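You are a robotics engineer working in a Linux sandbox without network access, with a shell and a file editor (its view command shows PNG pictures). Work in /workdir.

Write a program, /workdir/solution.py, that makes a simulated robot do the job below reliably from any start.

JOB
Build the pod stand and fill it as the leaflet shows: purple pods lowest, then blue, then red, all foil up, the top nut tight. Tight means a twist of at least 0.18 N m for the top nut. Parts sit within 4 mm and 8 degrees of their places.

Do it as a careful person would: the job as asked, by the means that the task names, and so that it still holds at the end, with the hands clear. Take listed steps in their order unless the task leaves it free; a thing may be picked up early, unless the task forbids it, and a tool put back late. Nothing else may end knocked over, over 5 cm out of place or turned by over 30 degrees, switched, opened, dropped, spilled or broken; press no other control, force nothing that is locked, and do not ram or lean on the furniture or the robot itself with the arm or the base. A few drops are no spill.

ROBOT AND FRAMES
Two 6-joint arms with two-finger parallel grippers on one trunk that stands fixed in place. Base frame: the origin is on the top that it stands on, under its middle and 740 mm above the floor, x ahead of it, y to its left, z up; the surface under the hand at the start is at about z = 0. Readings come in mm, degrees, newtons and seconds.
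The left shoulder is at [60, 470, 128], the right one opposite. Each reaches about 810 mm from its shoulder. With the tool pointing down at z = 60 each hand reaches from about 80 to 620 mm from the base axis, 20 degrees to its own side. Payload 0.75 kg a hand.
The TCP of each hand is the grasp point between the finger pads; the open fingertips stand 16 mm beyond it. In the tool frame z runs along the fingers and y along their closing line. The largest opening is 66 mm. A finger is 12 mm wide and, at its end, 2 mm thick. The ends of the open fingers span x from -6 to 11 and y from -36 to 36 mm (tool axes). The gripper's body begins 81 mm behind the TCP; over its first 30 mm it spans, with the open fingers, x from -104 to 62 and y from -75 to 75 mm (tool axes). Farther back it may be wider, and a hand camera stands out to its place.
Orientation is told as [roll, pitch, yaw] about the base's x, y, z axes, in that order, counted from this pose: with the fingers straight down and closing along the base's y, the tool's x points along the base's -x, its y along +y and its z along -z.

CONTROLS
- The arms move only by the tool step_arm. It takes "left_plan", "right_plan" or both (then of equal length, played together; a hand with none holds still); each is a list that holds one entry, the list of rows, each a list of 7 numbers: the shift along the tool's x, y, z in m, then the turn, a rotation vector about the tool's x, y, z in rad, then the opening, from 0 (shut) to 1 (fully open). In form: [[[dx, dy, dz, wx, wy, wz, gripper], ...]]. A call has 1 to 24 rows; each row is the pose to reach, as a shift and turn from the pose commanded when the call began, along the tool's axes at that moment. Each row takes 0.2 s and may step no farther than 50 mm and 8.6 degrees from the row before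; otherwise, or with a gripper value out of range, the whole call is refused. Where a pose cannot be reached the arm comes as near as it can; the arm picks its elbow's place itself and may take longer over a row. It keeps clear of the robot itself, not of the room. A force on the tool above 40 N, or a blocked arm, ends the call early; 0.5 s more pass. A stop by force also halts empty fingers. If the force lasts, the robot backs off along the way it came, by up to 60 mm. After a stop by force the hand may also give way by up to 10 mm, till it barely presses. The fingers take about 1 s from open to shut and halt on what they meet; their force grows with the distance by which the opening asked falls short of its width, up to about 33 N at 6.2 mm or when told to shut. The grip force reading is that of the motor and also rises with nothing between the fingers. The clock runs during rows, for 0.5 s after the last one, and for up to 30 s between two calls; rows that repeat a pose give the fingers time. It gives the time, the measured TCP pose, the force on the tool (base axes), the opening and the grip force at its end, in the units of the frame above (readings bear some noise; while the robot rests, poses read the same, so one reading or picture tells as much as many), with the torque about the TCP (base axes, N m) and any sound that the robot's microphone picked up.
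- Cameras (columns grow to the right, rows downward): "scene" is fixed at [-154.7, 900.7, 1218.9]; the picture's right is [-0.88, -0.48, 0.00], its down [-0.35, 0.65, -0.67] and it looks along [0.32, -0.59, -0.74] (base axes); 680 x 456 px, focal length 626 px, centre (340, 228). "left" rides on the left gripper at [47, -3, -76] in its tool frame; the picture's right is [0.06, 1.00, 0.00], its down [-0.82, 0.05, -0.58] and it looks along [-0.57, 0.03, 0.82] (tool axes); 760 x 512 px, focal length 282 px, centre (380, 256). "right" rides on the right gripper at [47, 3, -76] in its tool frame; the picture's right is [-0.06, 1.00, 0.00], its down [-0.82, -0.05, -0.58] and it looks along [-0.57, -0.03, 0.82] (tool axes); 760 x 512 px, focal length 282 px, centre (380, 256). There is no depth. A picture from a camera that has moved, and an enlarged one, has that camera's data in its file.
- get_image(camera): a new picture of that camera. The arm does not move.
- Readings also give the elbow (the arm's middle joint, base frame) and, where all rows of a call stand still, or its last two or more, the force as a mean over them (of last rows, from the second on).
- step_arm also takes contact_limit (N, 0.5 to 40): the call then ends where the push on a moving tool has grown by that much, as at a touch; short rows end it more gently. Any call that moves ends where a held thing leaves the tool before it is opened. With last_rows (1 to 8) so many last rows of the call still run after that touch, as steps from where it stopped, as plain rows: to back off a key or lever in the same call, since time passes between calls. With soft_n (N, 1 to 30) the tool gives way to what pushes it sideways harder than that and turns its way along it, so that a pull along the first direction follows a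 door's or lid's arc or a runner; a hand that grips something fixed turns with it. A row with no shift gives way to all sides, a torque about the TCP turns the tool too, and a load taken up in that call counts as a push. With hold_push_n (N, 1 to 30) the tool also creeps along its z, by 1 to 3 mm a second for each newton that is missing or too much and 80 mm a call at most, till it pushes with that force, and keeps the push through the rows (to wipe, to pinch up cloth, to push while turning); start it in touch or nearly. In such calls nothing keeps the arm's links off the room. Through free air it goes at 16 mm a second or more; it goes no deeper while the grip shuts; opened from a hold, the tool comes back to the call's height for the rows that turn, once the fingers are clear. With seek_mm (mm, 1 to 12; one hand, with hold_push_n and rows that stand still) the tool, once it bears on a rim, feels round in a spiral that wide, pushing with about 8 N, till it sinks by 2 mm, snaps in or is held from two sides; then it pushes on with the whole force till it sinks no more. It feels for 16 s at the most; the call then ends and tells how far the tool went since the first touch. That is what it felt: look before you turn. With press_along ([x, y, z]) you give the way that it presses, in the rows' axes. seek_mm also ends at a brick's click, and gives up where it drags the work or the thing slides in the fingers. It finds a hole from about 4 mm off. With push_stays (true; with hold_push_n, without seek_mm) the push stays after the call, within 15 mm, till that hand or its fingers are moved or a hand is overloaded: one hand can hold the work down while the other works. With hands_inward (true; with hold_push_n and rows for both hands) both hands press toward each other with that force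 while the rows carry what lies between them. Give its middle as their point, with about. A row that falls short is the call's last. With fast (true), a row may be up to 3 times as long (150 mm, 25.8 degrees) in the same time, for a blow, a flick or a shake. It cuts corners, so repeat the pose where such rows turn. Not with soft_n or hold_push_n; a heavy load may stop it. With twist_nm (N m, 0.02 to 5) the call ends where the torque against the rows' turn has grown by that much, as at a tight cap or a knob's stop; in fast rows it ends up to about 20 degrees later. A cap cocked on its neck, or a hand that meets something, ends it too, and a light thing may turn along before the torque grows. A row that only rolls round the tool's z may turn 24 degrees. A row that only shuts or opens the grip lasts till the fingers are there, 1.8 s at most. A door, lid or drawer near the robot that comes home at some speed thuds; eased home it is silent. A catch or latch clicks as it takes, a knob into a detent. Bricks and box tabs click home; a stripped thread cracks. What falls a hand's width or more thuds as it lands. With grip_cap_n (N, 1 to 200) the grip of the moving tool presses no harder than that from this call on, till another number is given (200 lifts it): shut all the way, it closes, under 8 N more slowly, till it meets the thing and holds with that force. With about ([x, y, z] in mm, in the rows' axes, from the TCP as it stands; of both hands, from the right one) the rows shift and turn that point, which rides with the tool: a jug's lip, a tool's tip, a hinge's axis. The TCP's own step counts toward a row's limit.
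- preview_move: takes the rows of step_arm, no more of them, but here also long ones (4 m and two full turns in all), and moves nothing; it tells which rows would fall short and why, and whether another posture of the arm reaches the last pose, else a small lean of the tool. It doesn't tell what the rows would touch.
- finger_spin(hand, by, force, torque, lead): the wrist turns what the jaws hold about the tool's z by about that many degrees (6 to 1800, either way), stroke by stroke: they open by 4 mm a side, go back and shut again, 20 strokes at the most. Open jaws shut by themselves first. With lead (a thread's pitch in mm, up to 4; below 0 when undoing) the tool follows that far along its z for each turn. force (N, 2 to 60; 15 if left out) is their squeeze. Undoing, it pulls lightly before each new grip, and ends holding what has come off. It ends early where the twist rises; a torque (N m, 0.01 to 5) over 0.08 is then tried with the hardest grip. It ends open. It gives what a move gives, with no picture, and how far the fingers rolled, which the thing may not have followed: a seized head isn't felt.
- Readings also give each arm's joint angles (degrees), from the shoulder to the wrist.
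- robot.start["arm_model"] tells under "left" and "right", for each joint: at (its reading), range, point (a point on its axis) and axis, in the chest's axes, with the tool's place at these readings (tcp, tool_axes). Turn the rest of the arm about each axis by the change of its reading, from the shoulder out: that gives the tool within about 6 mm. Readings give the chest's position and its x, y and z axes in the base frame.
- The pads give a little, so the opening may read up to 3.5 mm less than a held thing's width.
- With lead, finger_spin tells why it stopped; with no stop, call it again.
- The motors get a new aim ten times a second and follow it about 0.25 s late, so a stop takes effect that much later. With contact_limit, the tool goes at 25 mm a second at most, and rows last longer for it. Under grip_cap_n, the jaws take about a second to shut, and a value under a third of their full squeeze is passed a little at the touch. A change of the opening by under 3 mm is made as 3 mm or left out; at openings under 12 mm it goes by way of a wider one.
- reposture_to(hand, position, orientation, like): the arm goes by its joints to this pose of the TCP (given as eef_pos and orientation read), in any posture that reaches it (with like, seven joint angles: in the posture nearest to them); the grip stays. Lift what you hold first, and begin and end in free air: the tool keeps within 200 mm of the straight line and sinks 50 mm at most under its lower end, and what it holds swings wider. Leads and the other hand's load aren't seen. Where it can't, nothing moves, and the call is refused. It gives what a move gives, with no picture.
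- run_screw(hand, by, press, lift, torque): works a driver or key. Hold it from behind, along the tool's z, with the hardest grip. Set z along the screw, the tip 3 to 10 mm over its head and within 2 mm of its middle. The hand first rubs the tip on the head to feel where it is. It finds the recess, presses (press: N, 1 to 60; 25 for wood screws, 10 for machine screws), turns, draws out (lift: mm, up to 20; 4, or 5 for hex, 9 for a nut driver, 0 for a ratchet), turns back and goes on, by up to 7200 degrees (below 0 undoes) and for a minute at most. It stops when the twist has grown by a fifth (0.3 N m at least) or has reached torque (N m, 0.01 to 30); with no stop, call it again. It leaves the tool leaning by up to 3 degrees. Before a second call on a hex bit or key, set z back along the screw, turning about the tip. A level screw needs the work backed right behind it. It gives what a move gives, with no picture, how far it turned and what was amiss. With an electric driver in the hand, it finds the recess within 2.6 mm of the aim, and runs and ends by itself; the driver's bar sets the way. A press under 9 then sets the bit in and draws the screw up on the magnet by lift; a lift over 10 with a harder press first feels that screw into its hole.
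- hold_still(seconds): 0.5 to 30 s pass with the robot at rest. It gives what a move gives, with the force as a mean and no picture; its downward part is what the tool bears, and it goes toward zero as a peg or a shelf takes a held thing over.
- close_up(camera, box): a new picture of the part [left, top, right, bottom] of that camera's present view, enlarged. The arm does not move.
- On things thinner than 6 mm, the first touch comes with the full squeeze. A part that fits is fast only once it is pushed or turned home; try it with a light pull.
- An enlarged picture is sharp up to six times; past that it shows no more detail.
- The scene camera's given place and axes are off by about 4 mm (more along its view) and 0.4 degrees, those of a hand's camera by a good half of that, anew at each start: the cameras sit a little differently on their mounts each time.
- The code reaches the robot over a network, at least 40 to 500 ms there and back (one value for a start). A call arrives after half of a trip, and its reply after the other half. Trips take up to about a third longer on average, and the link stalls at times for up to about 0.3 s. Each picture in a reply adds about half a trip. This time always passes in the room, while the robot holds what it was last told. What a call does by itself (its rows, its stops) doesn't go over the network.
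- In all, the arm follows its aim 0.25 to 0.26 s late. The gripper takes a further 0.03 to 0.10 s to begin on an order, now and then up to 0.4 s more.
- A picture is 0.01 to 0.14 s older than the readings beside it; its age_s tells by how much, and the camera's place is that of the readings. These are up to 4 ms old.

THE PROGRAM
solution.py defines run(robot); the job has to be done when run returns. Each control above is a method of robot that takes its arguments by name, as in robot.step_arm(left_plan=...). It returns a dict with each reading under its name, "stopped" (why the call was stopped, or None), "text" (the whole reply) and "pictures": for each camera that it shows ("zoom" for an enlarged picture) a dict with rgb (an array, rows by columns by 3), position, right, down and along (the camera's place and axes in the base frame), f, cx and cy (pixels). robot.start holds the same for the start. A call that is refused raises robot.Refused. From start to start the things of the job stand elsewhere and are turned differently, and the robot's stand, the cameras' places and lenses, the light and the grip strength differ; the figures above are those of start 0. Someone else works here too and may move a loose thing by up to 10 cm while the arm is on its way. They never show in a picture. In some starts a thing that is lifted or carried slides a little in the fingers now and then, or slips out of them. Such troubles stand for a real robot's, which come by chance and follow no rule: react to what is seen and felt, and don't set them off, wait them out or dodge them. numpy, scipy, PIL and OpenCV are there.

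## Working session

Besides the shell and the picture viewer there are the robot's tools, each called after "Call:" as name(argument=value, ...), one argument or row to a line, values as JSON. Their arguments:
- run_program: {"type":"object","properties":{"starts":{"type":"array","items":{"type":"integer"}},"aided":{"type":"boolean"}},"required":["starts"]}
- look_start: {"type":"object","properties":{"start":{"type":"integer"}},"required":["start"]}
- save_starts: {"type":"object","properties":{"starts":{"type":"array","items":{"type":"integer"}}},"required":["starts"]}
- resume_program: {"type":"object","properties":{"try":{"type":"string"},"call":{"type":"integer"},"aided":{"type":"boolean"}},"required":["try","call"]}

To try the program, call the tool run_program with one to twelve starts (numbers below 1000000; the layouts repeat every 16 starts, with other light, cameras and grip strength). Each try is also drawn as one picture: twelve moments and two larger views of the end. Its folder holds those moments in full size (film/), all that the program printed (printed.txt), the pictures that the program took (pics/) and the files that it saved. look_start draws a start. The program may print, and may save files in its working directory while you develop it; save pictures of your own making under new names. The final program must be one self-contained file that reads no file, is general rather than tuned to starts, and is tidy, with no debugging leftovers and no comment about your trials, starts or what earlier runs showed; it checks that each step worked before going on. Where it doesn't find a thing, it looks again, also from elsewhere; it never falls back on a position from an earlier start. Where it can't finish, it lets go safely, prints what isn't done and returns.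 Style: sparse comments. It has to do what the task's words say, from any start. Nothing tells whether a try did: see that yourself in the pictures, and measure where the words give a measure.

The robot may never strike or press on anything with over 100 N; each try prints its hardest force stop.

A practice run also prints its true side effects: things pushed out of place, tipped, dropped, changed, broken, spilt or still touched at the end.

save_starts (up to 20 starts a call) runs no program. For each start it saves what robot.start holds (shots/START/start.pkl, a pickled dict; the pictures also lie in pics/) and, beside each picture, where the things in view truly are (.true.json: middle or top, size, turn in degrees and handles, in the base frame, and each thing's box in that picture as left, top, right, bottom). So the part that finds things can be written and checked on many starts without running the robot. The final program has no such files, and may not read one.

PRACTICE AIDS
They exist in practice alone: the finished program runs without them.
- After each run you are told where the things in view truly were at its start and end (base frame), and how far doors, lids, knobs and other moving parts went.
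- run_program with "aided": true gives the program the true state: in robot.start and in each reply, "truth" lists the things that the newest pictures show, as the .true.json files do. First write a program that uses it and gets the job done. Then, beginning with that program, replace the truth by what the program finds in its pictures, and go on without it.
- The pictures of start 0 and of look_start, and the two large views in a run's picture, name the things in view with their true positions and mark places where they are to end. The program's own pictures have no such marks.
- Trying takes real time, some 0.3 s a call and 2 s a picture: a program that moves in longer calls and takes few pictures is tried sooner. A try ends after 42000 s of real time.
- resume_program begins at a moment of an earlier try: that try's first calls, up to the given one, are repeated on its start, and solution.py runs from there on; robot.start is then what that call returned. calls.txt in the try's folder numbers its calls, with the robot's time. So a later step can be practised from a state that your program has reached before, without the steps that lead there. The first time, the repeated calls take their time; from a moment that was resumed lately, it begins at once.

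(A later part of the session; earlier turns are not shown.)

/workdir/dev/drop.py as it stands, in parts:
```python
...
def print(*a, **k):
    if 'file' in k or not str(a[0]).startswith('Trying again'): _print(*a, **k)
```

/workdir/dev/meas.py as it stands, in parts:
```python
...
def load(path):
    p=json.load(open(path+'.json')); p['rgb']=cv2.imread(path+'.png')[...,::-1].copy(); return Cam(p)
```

```bash
cd /workdir; cat src/70_handle.py src/80_job.py; cat dev/hook.py
```

```text
# ---------------------------------------------------------------- handling

class Handler(Watcher):
    def take(self, option):
        """Picks a thing up, unless a close look calls for a new plan; tells whether it did."""
        thing, arm, grip = option.thing, option.arm, option.grip
        kind, before = thing.kind, thing.T
        self.tried.append(option)
        view = self.scan_from(arm, arm.joints(drawn_back(grip.hand(before, option.heading, option.tilt))))
        if thing not in self.loose or thing.kind is not kind or self.adopt(view, thing):
            return False
        if not self.sight(view, thing):
            self.forget(thing)
            return False
        if 10 * DEG < lean_of(before) < 150 * DEG and kind.radius < 30:
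            swing = wrap(lie_of(thing.T) - lie_of(before))
        else:
            swing = wrap(yaw_of(thing.T) - yaw_of(before), QUARTER) * (kind.square and lean_of(before) < QUARTER)
        H = grip.hand(thing.T, option.heading + swing, option.tilt)
        changed = apart(before, thing.T) > 12 or abs(lean_of(thing.T) - lean_of(before)) > 12 * DEG or abs(swing) > 12 * DEG
        if changed or np.isinf(self.rater(arm, thing, grip.taking, LIFT)(H)):
            self.tried.remove(option)
            return False
        arm.opening = grip.taking
        arm.glide(raised(H, 15))
        if not self.sight(arm.look(), thing):
            self.forget(thing)
            raise Trouble(f"the {kind.name} is no longer there")
        H = grip.hand(thing.T, option.heading + swing, option.tilt)
        arm.settle(raised(H, 15), 1.5, 2)
        arm.glide(H, 6.0)
        if arm.tool()[2, 3] > H[2, 3] + 7:
            raise Trouble("the fingers have met something")
        arm.settle(H, 0.9, 4)
        arm.set_fingers(0, grip.force)
        if not grip.holds(arm.width):
            raise Trouble(f"the fingers missed the {kind.name}")
        self.loose.remove(thing)
        arm.held, arm.grip, arm.grasp, arm.attempts = thing, grip, inverse(arm.tool()) @ thing.T, 0
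        arm.grasp[1, 3] -= carry(arm.grasp, grip.height * UP)[1]
        arm.glide(raised(H, LIFT), 14.0)
        return True

    def hover(self, arm, seat):
        self.park(self.other(arm))
        self.go(arm, arm.joints(raised(seat.T, seat.hover) @ inverse(arm.grasp)), 28.0)

    def release(self, arm):
        thing, H = arm.held, arm.tool()
        thing.T = arm.load()
        if lean_of(thing.T) < thing.kind.steady + 3 * DEG and thing.T[2, 3] < 12:
            thing.T = level(thing.T)
        self.loose.append(thing)
        arm.held = None
        arm.set_fingers(arm.grip.leaving)
        self.withdraw(arm, H)
        return thing

    def withdraw(self, arm, H):
        arm.glide(raised(H, 18), 12.0)
        arm.glide(drawn_back(H), 16.0)
        arm.set_fingers(OPEN)

    def put_down(self, arm):
        """Sets the held thing down on a free place on the table."""
        kind, seat = arm.held.kind, self.landing(arm)
        self.hover(arm, seat)
        seen = self.sight_held(self.scan(arm))
        others = np.vstack([thing.drums() for thing in self.loose + self.built])
        if arm.width < 5 or gap_to_drums(moved_balls(seat.T, thing_balls(kind)), others) < 5:
            raise Trouble(f"the {kind.name} cannot be set down here")
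        back = inverse(arm.grasp)
        arm.glide(raised(seat.T, 7) @ back, 8.0)
        if seen:
            arm.glide(raised(seat.T, -2) @ back, 2.5, touching=True)
        self.release(arm)

    def shift(self, thing):
        """Sets a thing upright or at a better place; if it cannot be reached, a neighbour of it."""
        near = sorted((t for t in self.loose if apart(t.T, thing.T) < 130), key=lambda t: apart(t.T, thing.T))
        option = next(filter(None, (self.cheapest(self.shifting_options(t)) for t in near)), None)
        if option is None:
            raise Trouble(f"the {thing.kind.name} cannot be reached")
        if self.take(option):
            self.put_down(option.arm)

    def free(self, arm):
        """Lifts a hand clear after a step has gone wrong, and notes whether it has lost what it held."""
        if arm.held:
            arm.set_fingers(0, arm.grip.force)
            if arm.width < 5:
                arm.held.T = arm.load()
                self.forget(arm.held)
                arm.held = None
            else:
                self.sight_held(arm.look())
        elif arm.opening < 5:
            arm.set_fingers(max(arm.width + 10, 20))
        clearance = self.room(arm, load=arm.held and (arm.held.kind, arm.grasp), floor=28)
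        for _ in range(5):
            H = arm.tool()
            path = arm.line(raised(H, 16)) or arm.line(H @ pose((0, 0, -16)))
            if clearance(arm.q) > 12 or path is None:
                break
            arm.follow(path, 8.0, touching=True)

    def show_socket(self, arm):
        """Lets the other hand see how the square socket under the top post is turned."""
        viewer, s = self.other(arm), arm.sign
        tilt = min(np.arccos(-arm.grasp[2, 2]) + 15 * DEG, 52 * DEG)
        rooms = self.room(arm, load=(TOP_POST, arm.grasp), alone=True), self.room(viewer, OPEN, alone=True)
        for x in (205, 165, 450, 490):
            goals = (arm.joints(hand_pose((x, 90 * s, 300), (x / 12 - 89) * s * DEG, tilt)),
                     viewer.joints(hand_pose((x, -75 * s, 160), 88 * s * DEG, 45 * DEG)))
            if all(q is not None and clearance(q) > 15 for q, clearance in zip(goals, rooms)):
                break
        else:
            raise Trouble("there is no room to look at the top post's socket")
        self.go(arm, goals[0], 28.0)
        viewer.opening = OPEN
        self.go(viewer, goals[1])
        self.sight_held(arm.look())
        T = arm.load()
        view = viewer.look(T[:3, 3], 5)
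        fingers = [(finger_shape(arm.width), arm.tool())]
        body = view.fit_well(TOP_POST, T, spread(3, 1.5 * DEG), 5, fingers)
        fit = view.fit_any_yaw(SOCKET, body.T, spread(1, np.array([1, 1, 12]) * DEG, T[:3, :3]), 1.5, fingers)
        if fit.good < 0.75:
            raise Trouble("the top post's socket was not seen")
        arm.grasp = arm.grasp @ standing(0, 0, 0, yaw_of(inverse(T) @ fit.T))

    def line_up(self, arm):
        """Brings the held thing over its seat and measures both; returns the seat as this arm finds it."""
        kind = arm.held.kind
        for _ in range(3):
            seat = self.seating(arm, self.seats_for(kind))
            if seat is None:
                raise Trouble(f"the {kind.name} cannot be seated as it is held")
            self.hover(arm, seat)
            view = arm.look()
            if not self.sight_held(view):
                raise Trouble(f"the {kind.name} is not in the hand as it should be")
            change = self.sight_stand(view)
            if change is None:
                raise Trouble("the stand is not where it was")
            seat.T = change @ seat.T
            off = difference(arm.load(), raised(seat.T, seat.hover))
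            if np.linalg.norm(off[:3]) < 9 and np.linalg.norm(off[3:]) < 8 * DEG:
                return seat
        raise Trouble(f"the {kind.name} does not stay as it is held")

    def rub(self, arm, T, radius, twist, sink):
        """Circles and twists the held thing a little about the pose T while it is pressed down by sink mm."""
        stations = []
        for k in range(1, 19):
            a, size = k * 36 * DEG, min(k, 18 - k, 3) / 3
            shift = np.r_[size * radius * np.cos(a), size * radius * np.sin(a), -sink * min(0.3 + k / 16, 1)]
            stations.append(arm.joints(nudged(T, shift, UP * size * twist * np.sin(1.5 * a)) @ inverse(arm.grasp)))
        arm.lead(stations, touching=True)

    def lower(self, arm, seat):
        """Feels the held thing into its seat."""
        kind, back, entry = arm.held.kind, inverse(arm.grasp), raised(seat.T, seat.depth)
        entered = max(seat.depth - 4.5, 3)

        def height():
            return arm.load()[2, 3] - seat.T[2, 3]

        arm.glide(raised(entry, 5) @ back, 8.0)
        arm.settle(raised(entry, 3.5) @ back, 0.8, 4)
        if kind in PODS:
            arm.glide(raised(entry, -8) @ back, 3.0, touching=True)
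        for radius, twist in ((1.5, 2), (2.5, 3), (4, 5)):
            if height() > entered:
                self.rub(arm, entry, radius, twist * DEG, 7)
        if height() > entered + 0.5:
            raise Trouble(f"the {kind.name} does not enter its seat")
        arm.glide(raised(seat.T, -1 if kind in PODS else -3) @ back, 5.0, touching=True)
        for radius, sink in ((1, 5), (1.5, 9)):
            if height() > (2.5 if kind in PODS else 1.8):
                self.rub(arm, seat.T, radius, 1.5 * DEG, sink)
        if height() > 4:
            raise Trouble(f"the {kind.name} does not go home")
        if kind in PODS and self.sight_held(arm.look()) and (height() > 5 or lean_of(arm.load()) > 11 * DEG):
            raise Trouble(f"the {kind.name} has caught on the rim of its cup")

    def insert(self, arm):
        """Puts the held thing in its place and looks whether it sits there and has left the pods in theirs."""
        arm.attempts += 1
        if arm.held.kind is TOP_POST:
            self.show_socket(arm)
        self.lower(arm, self.line_up(arm))
        thing = self.release(arm)
        view = arm.look()
        if self.sight_stand(view) is None or not self.adopt(view, thing):
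            raise Trouble(f"the {thing.kind.name} does not sit right")
        if any(self.judge(view, pod, pod.T)[0] is False for pod in self.exposed() if pod.kind in PODS and pod is not thing):
            raise Trouble("a pod may have left its cup")


# ---------------------------------------------------------------- the job

PITCH = 1.25
SNUG, TIGHT = 0.15, (0.33, 0.26, 0.2)  # twists in N m that end a stroke
UNWIND = (21 * DEG, -7 * DEG)  # turns that centre the square pegs in their play once the nut is tight


class Builder(Handler):
    tight = False

    def sight_nut(self, arm):
        """Measures the nut on its stud; returns its height above the lid."""
        nut, lid = self.parts(NUT)[0], self.parts(LID)[0]
        view = arm.look()
        if self.sight_stand(view) is None:
            raise Trouble("the stand is not where it was")
        fit = view.fit_well(NUT, nut.T, spread((1, 1, 2), (DEG, DEG, 1e-4)), 3, tries=4)
        if fit.good < NUT.fair or apart(fit.T, lid.T) > 4:
            raise Trouble("the nut is not seen on its stud")
        nut.T[2, 3] = fit.T[2, 3]
        return nut.T[2, 3] - lid.T[2, 3] - LID.height

    def stroke(self, way, first, angle, step, torque, afterwards=()):
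        """Grips the nut at the first heading and turns it clockwise; tells whether the twist stopped it."""
        arm, nut = way.arm, way.thing

        def heading():
            return first + wrap(np.arctan2(-arm.tool()[0, 1], arm.tool()[1, 1]) - first)

        def arc(end, step, sink=0.0):
            headings = np.linspace(heading(), end, min(2 + int(abs(end - heading()) / step), 24))[1:]
            return [arm.joints(way.grip.hand(raised(nut.T, -sink), h, way.tilt)) for h in headings]

        arm.lead(arc(first, 6 * DEG))
        arm.settle(way.grip.hand(nut.T, first, way.tilt), 0.9, 3)
        arm.set_fingers(0)
        if not way.grip.holds(arm.width):
            raise Trouble("the fingers missed the nut")
        try:
            arm.lead(arc(first - angle, step, 2.0), touching=True, twist_nm=torque)
            stopped = False
        except Interrupted as stop:
            if "torque" not in str(stop):
                raise
            stopped = True
        for angle in afterwards if stopped else ():
            arm.lead(arc(heading() + angle, step, 1.0), touching=True)
        arm.set_fingers(way.grip.taking)
        return stopped

    def tighten(self):
        """Runs the nut down stroke by stroke and tightens it."""
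        way = self.cheapest(self.strokes(self.parts(NUT)[0]))
        if way is None:
            raise Trouble("the nut cannot be reached")
        self.tried.append(way)
        arm, nut, middle = way.arm, way.thing, way.heading - way.span / 2
        self.park(self.other(arm))
        arm.opening = OPEN
        self.go(arm, arm.joints(drawn_back(way.grip.hand(nut.T, middle, way.tilt))))
        self.sight_nut(arm)
        arm.opening = way.grip.taking
        for height in (15, 0):
            arm.glide(raised(way.grip.hand(nut.T, middle, way.tilt), height), 10.0)
        for _ in range(int(1.5 * THREAD / PITCH * 2 * np.pi / way.span)):
            stopped = self.stroke(way, way.heading, way.span, 5 * DEG, SNUG)
            if self.sight_nut(arm) < 1.5 and stopped:
                break
        else:
            raise Trouble("the nut does not run down")
        angle = min(way.span, 60 * DEG)
        if not any(self.stroke(way, middle + angle / 2, angle, 2.5 * DEG, torque, UNWIND) for torque in TIGHT):
            raise Trouble("the nut does not come tight")
        self.withdraw(arm, arm.tool())
        if self.sight_nut(arm) > 1.5:
            raise Trouble("the nut is not down on the lid")
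        self.tight = True

    def hemmed_in(self):
        """A thing that can be taken now but not beside the finished stand, if there is one."""
        for thing in [thing for thing in self.loose if apart(thing.T, self.built[0].T) < 200]:
            self.built.append(Thing(BASE, raised(self.built[0].T, 190)))
            reachable = any(option.cost < 14 for option in self.shifting_options(thing))
            self.built.pop()
            if not reachable and self.cheapest(self.shifting_options(thing)):
                return thing

    def fetch(self, kind):
        """Picks up a thing of this kind, or does what has to be done before that."""
        strays = self.strays()
        obstacle = next((thing for thing in strays if thing.kind is not kind), None) or (kind is TIER and self.hemmed_in())
        if obstacle:
            return self.shift(obstacle)
        things, seats = strays or [thing for thing in self.loose if thing.kind is kind], self.seats_for(kind)
        option = self.cheapest(option for thing in things for option in self.direct_options(thing, seats))
        if option is None:
            return self.shift(things[0])
        if kind is LID:  # it will hide the stand from the hand that holds it
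            for arm, q in self.viewpoints(self.top(), [option.arm])[:1]:
                if self.sight_stand(self.scan_from(arm, q)) is None:
                    raise Trouble("the stand is not where it was")
        self.take(option)

    def begin(self):
        if not self.loose:
            self.survey()
        if self.missing(BASE):
            self.search(BASE)
        self.built = [thing for thing in self.loose if thing.kind is BASE][-1:]
        self.loose = [thing for thing in self.loose if thing.kind is not BASE]

    def advance(self):
        """Does the next thing that there is to do."""
        arm = next((arm for arm in self.arms if arm.held), None)
        left = self.steps_left()
        if not self.built:
            self.begin()
        elif not left:
            self.tighten()
        elif arm and arm.held.kind is left[0] and arm.grip is GRIPS[left[0]] and arm.attempts < 3:
            self.insert(arm)
        elif arm:
            self.put_down(arm)
        elif self.missing(left[0]):
            self.search(left[0])
        else:
            self.fetch(left[0])

    def recover(self):
        for arm in self.arms:
            self.free(arm)
        if self.built:
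            self.inspect()

    def build(self):
        trouble, most, moves, failures = None, 0, 0, 0
        while not self.tight:
            if len(self.built) > most:
                most, moves, failures, self.tried = len(self.built), 0, 0, []
            if moves > 30 or failures > 8:
                raise trouble or Trouble("the work does not get on")
            moves += 1
            try:
                if trouble:
                    self.recover()
                trouble = None
                self.advance()
            except Trouble as new:
                trouble, failures = new, failures + 1
                print(f"Trying again: {trouble}.")

    def leave(self):
        """Sets down whatever is still held and takes both hands away."""
        for arm in self.arms:
            for _ in range(3):
                try:
                    self.free(arm)
                    if arm.held:
                        self.put_down(arm)
                    self.park(arm)
                    break
                except Trouble as trouble:
                    print(f"The {arm.side} hand is not clear yet: {trouble}.")


def run(robot):
    builder = Builder(robot)
    try:
        builder.build()
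        print("The stand is built and filled, and its nut is tight.")
    except Trouble as trouble:
        left = [f"place a {kind.name}" for kind in builder.steps_left()] + ["tighten the nut"]
        print(f"Stopped: {trouble}. Not done: {', '.join(left)}.")
    builder.leave()


# ======== dev hooks
import os, pickle, time, traceback, inspect as _insp
np.set_printoptions(suppress=True, precision=1, linewidth=220)
LOGF = open('log.txt', 'w'); BENCH = []; DRAW = [True]
def log(*a): print(*a, file=LOGF, flush=True)
def mmdeg(d): return np.r_[d[:3], np.degrees(d[3:])]
def callers(n=2, m=5):
    import sys
    f = sys._getframe(n); out = []
    while f and len(out) < m:
        if f.f_code.co_name not in ('g', '<lambda>', '<genexpr>', '<listcomp>', 'fit_near_or_far'): out.append(f.f_code.co_name)
        f = f.f_back
    return out
def draw_fit(v, f, others, col):
    v.cache = getattr(v, 'cache', {})
    if 'im' not in v.cache: v.cache['im'] = np.ascontiguousarray(v.rgb[..., ::-1])
    r = f.kind.shape.outline(carry(inverse(f.T), v.T[:3, 3])); P = carry(f.T, r[:, :3]); P = P[v.shows(P, others)]
    for p in v.project(P)[0] - .5: cv2.circle(v.cache['im'], (int(p[0] * 16), int(p[1] * 16)), 10, col, -1, cv2.LINE_AA, 4)
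    cv2.imwrite(f'ov_{v.n:04d}.jpg', v.cache['im'])
def wrapfit(_fit): return lambda self, kind, guess, prior, within, others=(), *a, **kw: fit(_fit, self, kind, guess, prior, within, others, *a, **kw)
def fit(_fit, self, kind, guess, prior, within, others=(), *a, **kw):
    f = _fit(self, kind, guess, prior, within, others, *a, **kw); st = callers()
    if 'find' not in st:
        log(f'    fit#{self.n} {st[0]} {getattr(kind, "name", "stand")} good {f.good:.2f} seen {f.seen:.2f} size {f.size:.0f} d', mmdeg(difference(f.T, guess)))
        if DRAW[0]: draw_fit(self, f, others, (0, 255, 255) if hasattr(kind, 'name') else (255, 255, 0))
    return f
View.fit_well = wrapfit(View.fit_well); View.fit_any_yaw = wrapfit(View.fit_any_yaw)
_look = Arm.look
def look(self, *a, **k):
    v = _look(self, *a, **k); v.n = self.robot.n; b = BENCH[0]
    pickle.dump(dict(png=cv2.imencode('.png', v.rgb)[1], n=v.n, side=self.side, q=v.q, f=v.f, centre=v.centre, T=v.T, white=v.white, width=self.width, tool=self.tool(), errors=self.errors, truth=self.robot.truth,
        held=self.held and self.held.kind.name, grasp=self.grasp, caller=callers(), loose=[(t.kind.name, t.T, t.size) for t in b.loose], built=[(t.kind.name, t.T, t.size) for t in b.built]), open('views.pkl', 'ab'))
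    return v
Arm.look = look
class Spy:
    def __init__(s, r): s.r = r; s.n = 0; s.start = r.start; s.Refused = r.Refused; s.truth = None; s.t = 0
    def __getattr__(s, name):
        def call(**k):
            try: r = getattr(s.r, name)(**k)
            except s.Refused as e: s.n += 1; log(f'    !#{s.n} {name} REFUSED {e}'); raise
            s.n += 1; s.truth = r.get('truth'); s.t = r.get('time_s', s.t)
            extra = [l for l in r['text'].split('\n') if l and not l.startswith(('time_s', 'left_', 'right_', 'chest', 'left joints', 'right joints', 'truth', 'head pan'))]
            if name not in ('get_image', 'close_up') and (extra or r['stopped']): log(f'    !#{s.n} {name}', r['stopped'], extra, callers(2, 6))
            return r
        return call
def traced(cls, name, show=None, before=None):
    f = getattr(cls, name)
    def g(self, *a, **k):
        if before: log(f' >#{self.robot.n} {name}', before(self, *a, **k))
        try: r = f(self, *a, **k)
        except Exception as e: log(f'  #{self.robot.n} {name} raised {type(e).__name__}: {e}'); raise
        if show: log(f'  #{self.robot.n} {name}', show(self, r, *a, **k))
        return r
    setattr(cls, name, g)
def armstate(a): return f'w {a.width} gf {a.reading("grasp_force")} F {a.reading("force")} M {np.round(a.reading("moment") * 100)}'
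def tname(t): return f'{t.kind.name} {t.T[:3, 3]} lean {lean_of(t.T) / DEG:.0f}'
traced(Arm, 'settle', lambda s, r, T, *a, **k: mmdeg(difference(s.tool(), T)))
traced(Arm, 'set_fingers', lambda s, r, *a, **k: armstate(s))
_glide = Arm.glide
def glide(self, T, *a, **k):
    try: _glide(self, T, *a, **k)
    finally:
        if k.get('touching'): log(f'  #{self.robot.n} touch', mmdeg(difference(self.tool(), T)), armstate(self))
Arm.glide = glide
traced(Builder, 'rub', lambda s, r, arm, T, rad, *a: f'r {rad} {mmdeg(difference(arm.tool() @ arm.grasp, T))} ' + armstate(arm))
traced(Builder, 'take', lambda s, r, o: f'{r} w {o.arm.width} q {o.arm.q / DEG}', lambda s, o: f'{tname(o.thing)} {o.arm.side} tilt {o.tilt / DEG:.0f} heading {wrap(o.heading) / DEG:.0f} cost {o.cost:.1f}')
traced(Builder, 'stroke', lambda s, r, way, first, angle, step, torque, *a: f'{angle / DEG:.0f} tq {torque} stopped {r}')
traced(Builder, 'sight_nut', lambda s, r, *a: f'{r:.2f}')
traced(Builder, 'strokes', None, lambda s, *a: '')
traced(Builder, 'search', None, lambda s, k: k.name)
traced(Builder, 'inspect', lambda s, r: f'built {len(s.built)}', lambda s: '')
traced(Builder, 'shift', None, lambda s, t: tname(t))
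traced(Builder, 'put_down', None, lambda s, arm, *a: arm.held.kind.name)
traced(Builder, 'forget', None, lambda s, t: tname(t) + str(callers(3, 3)))
traced(Builder, 'find_stand', lambda s, r, v: r is not None)
traced(Builder, 'survey', lambda s, r: f'{len(s.loose)} things; missing {[k.name for k in KINDS if s.missing(k)]} surplus {[k.name for k in KINDS if sum(t.kind is k for t in s.loose) > k.count]}\n' + '\n'.join(f'  {a.side} {np.r_[a.errors[:6] / DEG, a.errors[6:9]]}' for a in s.arms))
_ff = View.find_fallen
def ff(self, kind, *a):
    f = _ff(self, kind, *a); log(f'    fallen#{self.n} {kind.name}', f and (f.T[:3, 3], round(lean_of(f.T) / DEG), round(f.good, 2), round(f.seen, 2)))
    if f: draw_fit(self, f, (), (0, 0, 255))
    return f
View.find_fallen = ff
def snapshot(b):
    th = lambda t: t and (t.kind.name, t.T.copy(), t.size)
    return dict(arms=[dict(errors=a.errors, extra=a.friction.extra.copy(), mount=a.mount, white=a.white, aim=a.aim, opening=a.opening, held=th(a.held), grasp=a.grasp, q=a.q, grip=a.grip, attempts=a.attempts, reply={k: v for k, v in a.reply.items() if k != 'pictures'}) for a in b.arms],
                loose=[th(t) for t in b.loose], built=[th(t) for t in b.built], gone=[th(t) for t in b.gone])
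def plain(s):
    for d in s['arms']: d['grip'] = d['grip'] and dict(d['grip'].__dict__)
    return s
def restore(b, s):
    K = {k.name: k for k in KINDS}; th = lambda t: t and Thing(K[t[0]], t[1], t[2])
    for a, d in zip(b.arms, s['arms']):
        a.note(d['reply']); a.errors, a.friction.extra, a.mount, a.white, a.aim, a.opening, a.held, a.grasp, a.q = d['errors'], d['extra'], d['mount'], d['white'], d['aim'], d['opening'], th(d['held']), d['grasp'], d['q']
        if d.get('grip'): a.grip = Grip(0, 0, 0, 0, 0); a.grip.__dict__.update(d['grip']); a.attempts = d['attempts']
    b.loose, b.built = [th(t) for t in s['loose']], [th(t) for t in s['built']]; b.gone = [th(t) for t in s.get('gone', [])]
_adv = Builder.advance
def advance(self):
    held = next((a for a in self.arms if a.held), None)
    log(f'== #{self.robot.n} t {self.robot.t} cpu {time.process_time():.0f} built {len(self.built)} loose {len(self.loose)}', held.held.kind.name + ' held' if held else '')
    pickle.dump((self.robot.n, 'advance', plain(snapshot(self))), open('states.pkl', 'ab'))
    try: return _adv(self)
    except Trouble as e: log(f'TROUBLE #{self.robot.n} {e}'); raise
Builder.advance = advance
RESUME = None
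_run = run
def main(b): return _build(b)
_build = Builder.build
Builder.build = lambda b: main(b)
_init = Builder.__init__
def init(b, spy):
    _init(b, spy); BENCH.append(b)
    if RESUME:
        with open(f'/workdir/runs/{RESUME[0]}/states.pkl', 'rb') as f:
            while True:
                n, name, s = pickle.load(f)
                if n == RESUME[1]: break
        restore(b, s); spy.n = n
Builder.__init__ = init
def run(robot):
    spy = Spy(robot)
    if RESUME: spy.start = pickle.load(open(f'/workdir/runs/{RESUME[0]}/start.pkl', 'rb'))
    pickle.dump(dict(spy.start), open('start.pkl', 'wb'))
    try: _run(spy)
    except Exception as e: log(traceback.format_exc()); print('CRASHED', len(BENCH[0].built), type(e).__name__, e)
    log(f'END #{spy.n} t {spy.t} cpu {time.process_time():.0f}')
```

```bash
cd /workdir; cat dev/seg.sh dev/s.sh dev/trace.py dev/crop.py dev/ov.py dev/st.py dev/all.py; . dev/seg.sh; seg 038_start23 338 365
```

```text
seg () 
{ 
    W=${W:-160} dev/l.sh $1 | awk -v a=$2 -v b=$3 '{ if (match($0,/#[0-9]+/)) {n=substr($0,RSTART+1,RLENGTH-1)+0} if (n>=a && n<=b) print }' | uniq
}
#!/bin/bash
# s.sh N : summary of the last N runs
for d in $(ls -d /workdir/runs/*/ | tail -${1:-1}); do echo "--- $(basename $d)"; grep -h 'DROP\|TROUBLE\|survey\|^END\|search\|>#.* shift\|forget\|Error\|REFUSED\|!#\|take False' $d/log.txt | grep -v 'torque grew' | sed 's/  */ /g; s/\[ /[/g' | cut -c1-${W:-170} | head -${H:-25}; done
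# trace.py run kind x y : judge one built pod in all later views
exec(open('/workdir/dev/all.py').read())
run,kind,x,y=sys.argv[1],KN[sys.argv[2]],float(sys.argv[3]),float(sys.argv[4])
class A: held=None
for d in load_all(f'/workdir/runs/{run}/views.pkl'):
    v=view_of(d); P=[t for t in v.built if t.kind is kind and np.hypot(t.T[0,3]-x,t.T[1,3]-y)<20]
    if not P: continue
    b=Builder.__new__(Builder); b.built,b.loose=v.built,v.loose; v.arm=A
    if d['held']: v.fingers=v.fingers+[(KN[d['held']].shape,d['tool']@d['grasp'])]
    f=v.fit(kind,P[0].T,spread(1,.01),3,b.around(A,P[0]))
    if f.seen<.3 or f.size<40: continue
    b.sight_stand(v); r,T=b.judge(v,P[0],P[0].T); print(d['n'],d['side'],d['caller'][:2],r,round(f.seen,2),round(f.size),mmdeg(difference(T,P[0].T)))
# crop.py run x y z n n n ... : enlarged crops about a point, overlay and raw
exec(open('/workdir/dev/all.py').read())
import os
run=sys.argv[1]; P=np.array(sys.argv[2:5],float); V=load_all(f'/workdir/runs/{run}/views.pkl'); out=[]
H=int(os.environ.get('HALF',80))
for a in sys.argv[5:]:
    d=min(V,key=lambda d:abs(d['n']-int(a))); v=view_of(d); uv=v.project(P)[0]; f=f'/workdir/runs/{run}/ov_{d["n"]:04d}.jpg'
    raw=np.ascontiguousarray(v.rgb[...,::-1]); col=[]
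    for im in (cv2.imread(f) if os.path.exists(f) else raw,raw):
        c=cv2.resize(cv2.getRectSubPix(im,(2*H,2*H),tuple(map(float,uv))),(320,320),interpolation=cv2.INTER_CUBIC); c=bright(c,max(np.percentile(raw,95),120)).copy(); cv2.putText(c,str(d['n']),(5,20),0,.7,(0,0,255),2); col.append(c)
    out.append(np.vstack(col))
if os.path.exists('/tmp/a.png'): os.remove('/tmp/a.png')
cv2.imwrite('/tmp/a.png',np.hstack(out))
# ov.py run n n n ... : montage of overlays (or raw pictures)
exec(open('/workdir/dev/all.py').read())
import os
run=sys.argv[1]; V=None; ims=[]
for a in sys.argv[2:]:
    raw=a.endswith('r'); n=int(a.rstrip('r')); f=f'/workdir/runs/{run}/ov_{n:04d}.jpg'
    if os.path.exists(f) and not raw: im=cv2.imread(f)
    else:
        V=V or load_all(f'/workdir/runs/{run}/views.pkl'); im=cv2.imdecode(min(V,key=lambda d:abs(d['n']-n))['png'],1)[...,::-1]
    im=bright(im,max(np.percentile(im,97),120)).copy(); cv2.putText(im,str(n),(5,20),0,.7,(0,0,255),2); ims.append(im)
while len(ims)%2 and len(ims)>1: ims.append(ims[0]*0)
if os.path.exists('/tmp/a.png'): os.remove('/tmp/a.png')
cv2.imwrite('/tmp/a.png',np.vstack([np.hstack(ims[i:i+2]) for i in range(0,len(ims),2)]))
# load a snapshot offline: b = state(run, n)
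exec(open('/workdir/dev/all.py').read())
def state(run,n):
    S=load_all(f'/workdir/runs/{run}/states.pkl'); s=[x for x in S if x[0]==n][0][2]
    b=Builder(FakeRobot(pickle.load(open(f'/workdir/runs/{run}/start.pkl','rb'))))
    K=KN; th=lambda t: t and Thing(K[t[0]],t[1],t[2])
    for a,d in zip(b.arms,s['arms']):
        a.note(d['reply']); a.errors,a.friction.extra,a.mount,a.white,a.aim,a.opening,a.held,a.grasp,a.q=d['errors'],d['extra'],d['mount'],d['white'],d['aim'],d['opening'],th(d['held']),d['grasp'],d['q']
        if d.get('grip'): a.grip=Grip(0,0,0,0,0); a.grip.__dict__.update(d['grip']); a.attempts=d['attempts']
    b.loose,b.built=[th(t) for t in s['loose']],[th(t) for t in s['built']]
    return b
import sys,pickle,time,glob,json; sys.path.insert(0,'/workdir/dev')
from mont import mont
for f in sorted(glob.glob('/workdir/src/*.py')): exec(compile(open(f).read(),f,'exec'))
np.set_printoptions(suppress=True,precision=2,linewidth=200)
def draw(v,fits,text=True):
    im=np.ascontiguousarray(v.rgb[...,::-1])
    for f in fits:
        r=f.kind.shape.outline(carry(inverse(f.T),v.T[:3,3])); P=carry(f.T,r[:,:3]); P=P[v.shows(P)]
        uv=v.project(P)[0]
        for p in uv-.5: cv2.circle(im,(int(p[0]*16),int(p[1]*16)),8,(0,255,255),-1,cv2.LINE_AA,4)
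        if text and len(uv): cv2.putText(im,f'{f.kind.name[:6]} {getattr(f,"good",0):.2f}',tuple(int(a) for a in uv.min(0)),0,.5,(255,255,255),1,cv2.LINE_AA)
    return im
class FakeRobot:
    def __init__(s,start): s.start=start
def bench0(n=0,cls=None): return (cls or Bench)(FakeRobot(pickle.load(open(f'/workdir/shots/{n}/start.pkl','rb'))))
KN={k.name:k for k in KINDS}
def load_all(path):
    out=[]
    with open(path,'rb') as f:
        while True:
            try: out.append(pickle.load(f))
            except EOFError: return out
def view_of(d,rgb=None):
    rgb=cv2.imdecode(d['png'],1) if rgb is None else rgb
    v=View(dict(f=d['f'],cx=d['centre'][0],cy=d['centre'][1],rgb=rgb,position=d['T'][:3,3],right=d['T'][:3,0],down=d['T'][:3,1],along=d['T'][:3,2]),d['white']); v.fingers=[(finger_shape(d['width']),d['tool'])]; v.d=d
    v.built=[Thing(KN[k],T,s) for k,T,s in d['built']]; v.loose=[Thing(KN[k],T,s) for k,T,s in d['loose']]; return v
def mmdeg(d): return np.r_[d[:3], np.degrees(d[3:])]
def bright(im,top=150): return (255*np.clip(im/top,0,1)**.8).astype(np.uint8)
 #339 set_fingers w 65.9 gf 0.1 F [1. -1.1 -2.7] M [2. 2. -6.]
 fit#340 sight_stand stand good 0.77 seen 0.65 size 1475 d [0.3 -0.6 -0.9 -0.1 0.1 -0. ]
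 fit#340 judge post good 0.88 seen 1.00 size 530 d [0.1 0.6 1.6 0. -0.1 0. ]
 fit#340 judge blue pod good 0.86 seen 0.38 size 93 d [0.4 0.1 -0.1 1. 0.1 0. ]
 fit#340 judge blue pod good 0.86 seen 0.38 size 93 d [0.5 1.1 0.8 1.3 -0.1 0. ]
 fit#340 judge blue pod good 0.95 seen 0.73 size 246 d [-0.6 0.4 0.8 0. 0.2 0. ]
 fit#340 judge blue pod good 0.94 seen 0.72 size 217 d [0.5 0.2 0.2 0.6 -0.3 -0. ]
 fit#340 judge blue pod good 1.00 seen 0.61 size 195 d [0.1 0.7 0.4 1.4 -0. 0. ]
== #340 t 668.8 cpu 120 built 13 loose 8 
 >#340 take tier [375.9 463. 0. ] lean 0 left tilt 19 heading 61 cost 1.7
 fit#343 sight tier good 0.77 seen 0.99 size 2250 d [0. -0. 0.9 -0.1 -0.2 -0. ]
 fit#345 sight tier good 0.73 seen 0.74 size 2618 d [0.5 0. 0.7 -0.1 -0.4 -0.3]
 #349 set_fingers w 34.0 gf 27.6 F [0.5 0.6 5. ] M [-20. -6. -2.]
 #350 take True w 33.7 q [-15.3 -3.3 127.5 25.3 52.3 -90.8]
== #350 t 691.4 cpu 121 built 13 loose 7 tier held
 fit#353 sight_held tier good 0.84 seen 0.69 size 2805 d [-1.4 1.3 0.3 -0.6 -0.4 -0. ]
 fit#353 sight_stand stand good 0.74 seen 0.46 size 1113 d [0.3 0.5 0.3 -0. 0.2 -0.1]
 #355 rub r 1.5 [-1. -0.1 -6.2 -0.1 0.2 -0.1] w 33.3 gf 27.8 F [4.9 -9. 1.1] M [-4. -4. 9.]
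 #356 touch [0.4 -1.2 4.1 -0.3 -0.2 0.1] w 33.3 gf 28.2 F [1.3 -2.8 8.6] M [23. 23. -6.]
 #357 set_fingers w 41.1 gf 0.0 F [0.4 -2.6 5. ] M [6. 6. 10.]
 #360 set_fingers w 65.9 gf 0.1 F [-1.1 2.8 -3.8] M [-4. -3. 4.]
 fit#361 sight_stand stand good 0.68 seen 0.42 size 943 d [-1. 0.5 1.5 -0. -0.2 -1.7]
 fit#361 judge tier good 0.80 seen 0.89 size 2086 d [0. -0.4 -0.2 -0.2 0.5 0.1]
== #361 t 715.0 cpu 123 built 14 loose 7 
 >#361 take red pod [516.1 -477.5 0. ] lean 0 right tilt 19 heading 0 cost 0.5
 fit#364 sight red pod good 0.98 seen 1.00 size 310 d [-0. -0. 0. -0.2 0.1 -0. ]
```

```bash
cd /workdir; ls runs/038_start23 | grep -v ov_ ; ls runs/038_start23/film; cat runs/038_start23/printed.txt; sed -n '335,365p' runs/038_start23/calls.txt | cut -c1-200; python3 dev/ov.py 038_start23 340r 353r 361r 398r
```

```text
calls.txt
film
film.png
log.txt
pics
printed.txt
solution.py
start.pkl
states.pkl
views.pkl
00_0s.png
01_42s.png
02_83s.png
03_156s.png
04_232s.png
05_329s.png
06_505s.png
07_696s.png
08_914s.png
09_1075s.png
10_1262s.png
11_1453s.png
The stand is built and filled, and its nut is tight.
335 661.1 s step_arm
336 663.4 s step_arm
337 665.1 s step_arm
338 667.1 s step_arm
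339 668.8 s step_arm
340 669.1 s get_image
341 674.6 s step_arm
342 678.7 s step_arm
343 679.0 s get_image
344 682.5 s step_arm
345 682.9 s get_image
346 685.1 s step_arm
347 686.3 s step_arm
348 687.6 s step_arm
349 689.0 s step_arm
350 691.4 s step_arm
351 696.3 s step_arm
352 698.1 s step_arm
353 698.4 s get_image
354 700.9 s step_arm
355 705.6 s step_arm
356 708.2 s step_arm
357 709.7 s step_arm
358 711.3 s step_arm
359 713.3 s step_arm
360 715.0 s step_arm
361 715.3 s get_image
362 724.4 s step_arm
363 727.2 s step_arm
364 727.6 s get_image
365 730.5 s step_arm
```

View /tmp/a.png

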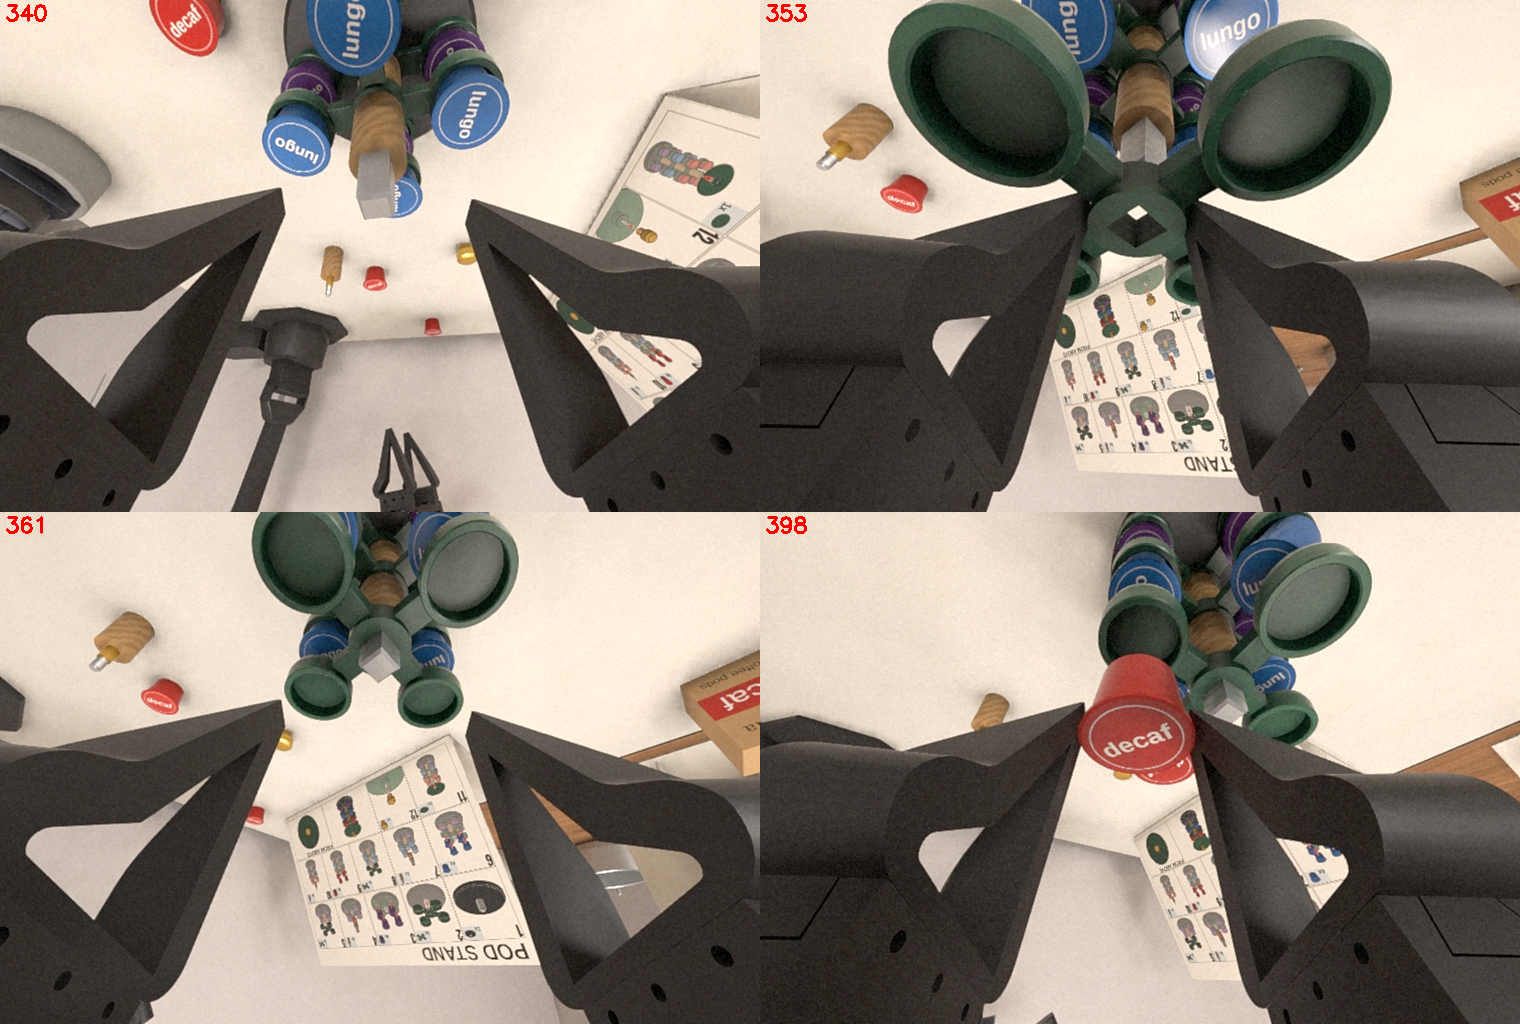

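```bash
cd /workdir; grep -l "may have left" runs/*/log.txt; grep -c "" /dev/null; ls runs | tr '\n' ' '; echo; python3 - <<'E'
import json,glob
f=glob.glob('shots/3/pics/*scene.true.json')[0]
d=json.load(open(f)); print(json.dumps(d)[:900])
E
ls dev; cat dev/drop.py; grep "sight_held" runs/038_start23/log.txt | sed 's/  */ /g' | cut -c1-130
```

```text
0
003_start2 004_start2 005_start2 006_start13 006_start2 007_start0 007_start5 008_start2 009_start0 009_start7 010_start0 010_start3 010_start6 011_start3 012_start3 013_start0 014_start0 015_start0 016_start0 017_start0 018_start0 019_start0 020_start0 021_start0 022_start0 023_start0 024_start0 025_start0 026_start0 027_start0 028_start0 029_start0 030_start1 030_start2 030_start3 030_start4 031_start10 031_start5 031_start6 031_start7 031_start8 031_start9 032_start11 032_start12 032_start13 032_start14 032_start15 032_start16 033_start12 033_start3 034_start12 034_start6 034_start9 035_start12 035_start4 035_start6 035_start9 036_start12 036_start14 036_start4 036_start6 037_start17 037_start18 037_start19 037_start20 037_start21 037_start22 037_start23 037_start24 038_start17 038_start19 038_start22 038_start23 038_start25 038_start26 038_start27 038_start28 
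{"time_s": 0.0, "things": [{"name": "pod tier", "centre": [130.0, 160.0, 7.0], "size": [136.0, 136.0, 14.0], "yaw": 72.0, "tilt": 0, "foot_top_z": [0.0, 14.0], "box": [384, 313, 433, 365]}, {"name": "ristretto coffee pod", "centre": [283.0, -308.0, 14.0], "size": [38.0, 38.0, 27.0], "yaw": 101.0, "tilt": 0, "foot_top_z": [0.0, 27.0], "box": [415, 162, 430, 179]}, {"name": "ristretto coffee pod", "centre": [160.0, -7.0, 14.0], "size": [38.0, 38.0, 27.0], "yaw": 14.0, "tilt": 0, "foot_top_z": [0.0, 27.0], "box": [413, 261, 432, 281]}, {"name": "ristretto coffee pod", "centre": [474.0, 67.0, 14.0], "size": [38.0, 38.0, 27.0], "yaw": -130.0, "tilt": 0, "foot_top_z": [0.0, 27.0], "box": [269, 232, 287, 251]}, {"name": "ristretto coffee pod", "centre": [201.0, -455.0, 14.0], "size": [38.0, 38.0, 27.0], "yaw": -134.0, "tilt": 0, "foot_top_z": [0.0, 27.0], "box": [466, 140, 481, 156]}, {"name": 
a6.py
a6b.py
a7.py
a7b.py
all.py
build.sh
c1.py
cal1.py
cal2.py
cal3.py
col.py
cov.py
cov2.py
crop.py
d1.py
dims.py
drop.py
e1.py
e2.py
e3.py
e4.py
e5.py
e6.py
e7.py
e8.py
fr.py
fr2.py
hook.py
ins.py
j.py
kin0.py
l.sh
lib0.py
m1.py
m2.py
m3.py
m4.py
meas.py
mont.py
ov.py
p1.py
podfit.py
pods.py
r.py
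s.sh
seg.sh
shape0.py
st.py
stand.py
sub.py
sv.py
tq.py
tq2.py
trace.py
tv.py
x1.py
x2.py
x2b.py
x2c.py

# ======== dev: lets go of things in mid-carry to exercise the recovery
DROP_STEPS = DROP_STEPS if 'DROP_STEPS' in globals() else range(1, 21)
_dropped = set(); _play0 = Arm.play; _rng = []
def _play_drop(self, aims, **k):
    b = BENCH[0] if BENCH else None
    if b and not _rng: _rng.append(np.random.default_rng(int(abs(self.q.sum()) * 1e6)))
    st = callers(2, 8)
    if b and self.held and len(b.built) in DROP_STEPS and len(b.built) not in _dropped and len(aims) > 3 and ('hover' in st or 'take' in st) and 'put_down' not in st and _rng[0].random() < (0.25 if 'take' in st else 0.7):
        _dropped.add(len(b.built)); n = int(_rng[0].integers(2, len(aims)))
        back = inverse(tool_of(self.aim)); steps = [back @ tool_of(a) for a in aims[:n + 2]]
        rows = [np.r_[T[:3, 3] / 1000, turn_of(T[:3, :3]), (self.width + 8) / OPEN if i >= n - 1 else 0].tolist() for i, T in enumerate(steps)]
        self.note(self.robot.step_arm(**{self.side + '_plan': [rows]})); self.aim = None
        log(f'DROP #{self.robot.n} {self.held.kind.name} at', (self.tool(aims[n - 1]) @ self.grasp)[:3, 3])
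        raise Interrupted('drop')
    return _play0(self, aims, **k)
Arm.play = _play_drop
_print = print
def print(*a, **k):
    if 'file' in k or not str(a[0]).startswith('Trying again'): _print(*a, **k)
 fit#60 sight_held tier good 0.85 seen 0.68 size 2729 d [-1. 1. 0.8 -0.3 -0.3 -0.5]
 fit#87 sight_held purple pod good 0.91 seen 0.99 size 462 d [-0.4 -1. 0.7 -0.6 0.7 -0. ]
 fit#95 sight_held purple pod good 0.90 seen 0.71 size 339 d [ 0. 0. 0.3 1.8 -0.9 0. ]
 fit#112 sight_held purple pod good 0.83 seen 0.98 size 454 d [ 0.8 0.3 1.1 0.3 -0.6 0. ]
 fit#112 sight_held purple pod good 0.87 seen 1.00 size 461 d [ 0.7 0.2 1.1 -0.8 -0.3 0. ]
 fit#120 sight_held purple pod good 0.91 seen 0.75 size 349 d [-0. -0.2 0.2 -1. 0.2 -0. ]
 fit#137 sight_held purple pod good 0.85 seen 0.93 size 438 d [-0.1 1.2 1.6 1.8 0.7 -0. ]
 fit#137 sight_held purple pod good 0.89 seen 0.93 size 438 d [-0.1 1.1 1.6 1.7 0.8 -0. ]
 fit#145 sight_held purple pod good 0.72 seen 0.67 size 324 d [-0.2 -0.4 0.3 -0.2 -0.3 0. ]
 fit#145 sight_held purple pod good 0.76 seen 0.67 size 324 d [-0.2 -0.4 0.3 -0.1 -0.3 0. ]
 fit#160 sight_held purple pod good 0.77 seen 0.90 size 432 d [ 0.3 -0. 2. -0.8 0.4 0. ]
 fit#160 sight_held purple pod good 0.77 seen 0.90 size 432 d [ 0.3 -0. 2. -0.8 0.4 0. ]
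 fit#165 sight_held purple pod good 0.89 seen 0.63 size 307 d [ 0.1 -0.2 0.1 0.8 -1. -0. ]
 fit#184 sight_held post good 0.74 seen 0.93 size 737 d [-0.7 1. -9.4 1.6 1.2 -2.3]
 fit#184 sight_held post good 0.95 seen 0.94 size 734 d [ -0.1 0.1 -10.7 -0.2 -0.2 1.5]
 fit#186 sight_held post good 0.95 seen 0.94 size 734 d [ 0. -0. -0. 0. 0. -0.1]
 fit#207 sight_held tier good 0.82 seen 0.69 size 2813 d [-1.3 1.3 1. -0.5 -0.4 -0.4]
 fit#231 sight_held blue pod good 0.88 seen 1.00 size 477 d [ 0.4 0.4 0.5 0.9 -0.4 -0. ]
 fit#236 sight_held blue pod good 0.95 seen 0.74 size 353 d [-0.1 -0.1 0.1 0.2 0.1 -0. ]
 fit#256 sight_held blue pod good 0.86 seen 1.00 size 460 d [ 0.5 0.1 0.8 0. -0.5 0. ]
 fit#256 sight_held blue pod good 0.90 seen 1.00 size 458 d [ 0.5 -0. 0.9 -0.9 -0. 0. ]
 fit#263 sight_held blue pod good 0.86 seen 0.72 size 339 d [-0.3 -0.3 0.3 0.6 0.6 -0. ]
 fit#263 sight_held blue pod good 0.89 seen 0.72 size 339 d [-0.3 -0.3 0.3 0.6 0.6 -0. ]
 fit#279 sight_held blue pod good 0.89 seen 0.89 size 410 d [ 0.2 -0. 2.1 -0.4 0.2 0. ]
 fit#287 sight_held blue pod good 0.94 seen 0.62 size 299 d [-0.1 -0.1 0.3 1.1 -0.5 0. ]
 fit#304 sight_held blue pod good 0.93 seen 0.97 size 448 d [ 1.5 1.5 1. 2.6 -2. 0. ]
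 fit#312 sight_held blue pod good 0.86 seen 0.71 size 341 d [-0.2 -0.4 0.4 0.2 -0. -0. ]
 fit#312 sight_held blue pod good 0.89 seen 0.71 size 341 d [-0.2 -0.4 0.4 0.2 -0.1 -0. ]
 fit#331 sight_held post good 0.97 seen 0.97 size 811 d [ 0. 0.4 1.6 -0.2 0.1 -0.2]
 fit#353 sight_held tier good 0.84 seen 0.69 size 2805 d [-1.4 1.3 0.3 -0.6 -0.4 -0. ]
 fit#374 sight_held red pod good 0.95 seen 0.99 size 462 d [ 0.2 -0.3 0.3 -0.7 0.4 0. ]
 fit#380 sight_held red pod good 0.97 seen 0.73 size 347 d [-0.1 -0.2 0.2 -0.1 -0.1 0. ]
 fit#398 sight_held red pod good 0.89 seen 0.94 size 445 d [-0.4 0.8 0.5 -0.8 -0.4 0. ]
 fit#405 sight_held red pod good 0.92 seen 0.67 size 326 d [-0.3 0.5 0.6 0.2 -0.2 0. ]
 fit#423 sight_held red pod good 0.98 seen 0.99 size 470 d [ 0.7 0.2 1.5 0.8 -1. 0. ]
 fit#431 sight_held red pod good 0.89 seen 0.74 size 351 d [-0.3 -0.5 0.3 -0.3 0.2 0. ]
 fit#448 sight_held red pod good 0.89 seen 0.98 size 458 d [ 0.3 0. 0.8 0.7 -0.3 0. ]
 fit#456 sight_held red pod good 0.92 seen 0.69 size 334 d [-0.6 -0.2 0.5 0.3 1.2 -0. ]
 fit#471 sight_held top post good 0.93 seen 0.97 size 673 d [-0. -0.6 2.5 0.6 0.1 0.1]
 fit#475 sight_held top post good 0.88 seen 0.98 size 675 d [ 0. -0.1 -0.1 -0.2 -0.1 0. ]
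 fit#475 sight_held top post good 0.87 seen 0.98 size 674 d [ 0. -0.1 -0.1 -0.2 -0.1 0. ]
 fit#504 sight_held lid good 0.85 seen 0.61 size 863 d [-0.1 -0. 0.1 -0.5 -0.3 -0. ]
 fit#504 sight_held lid good 0.87 seen 0.61 size 863 d [-0.1 -0. 0.1 -0.5 -0.3 -0. ]
 fit#532 sight_held nut good 0.90 seen 0.97 size 308 d [ 0.3 -0.1 1.5 -0. -0. -0. ]
```

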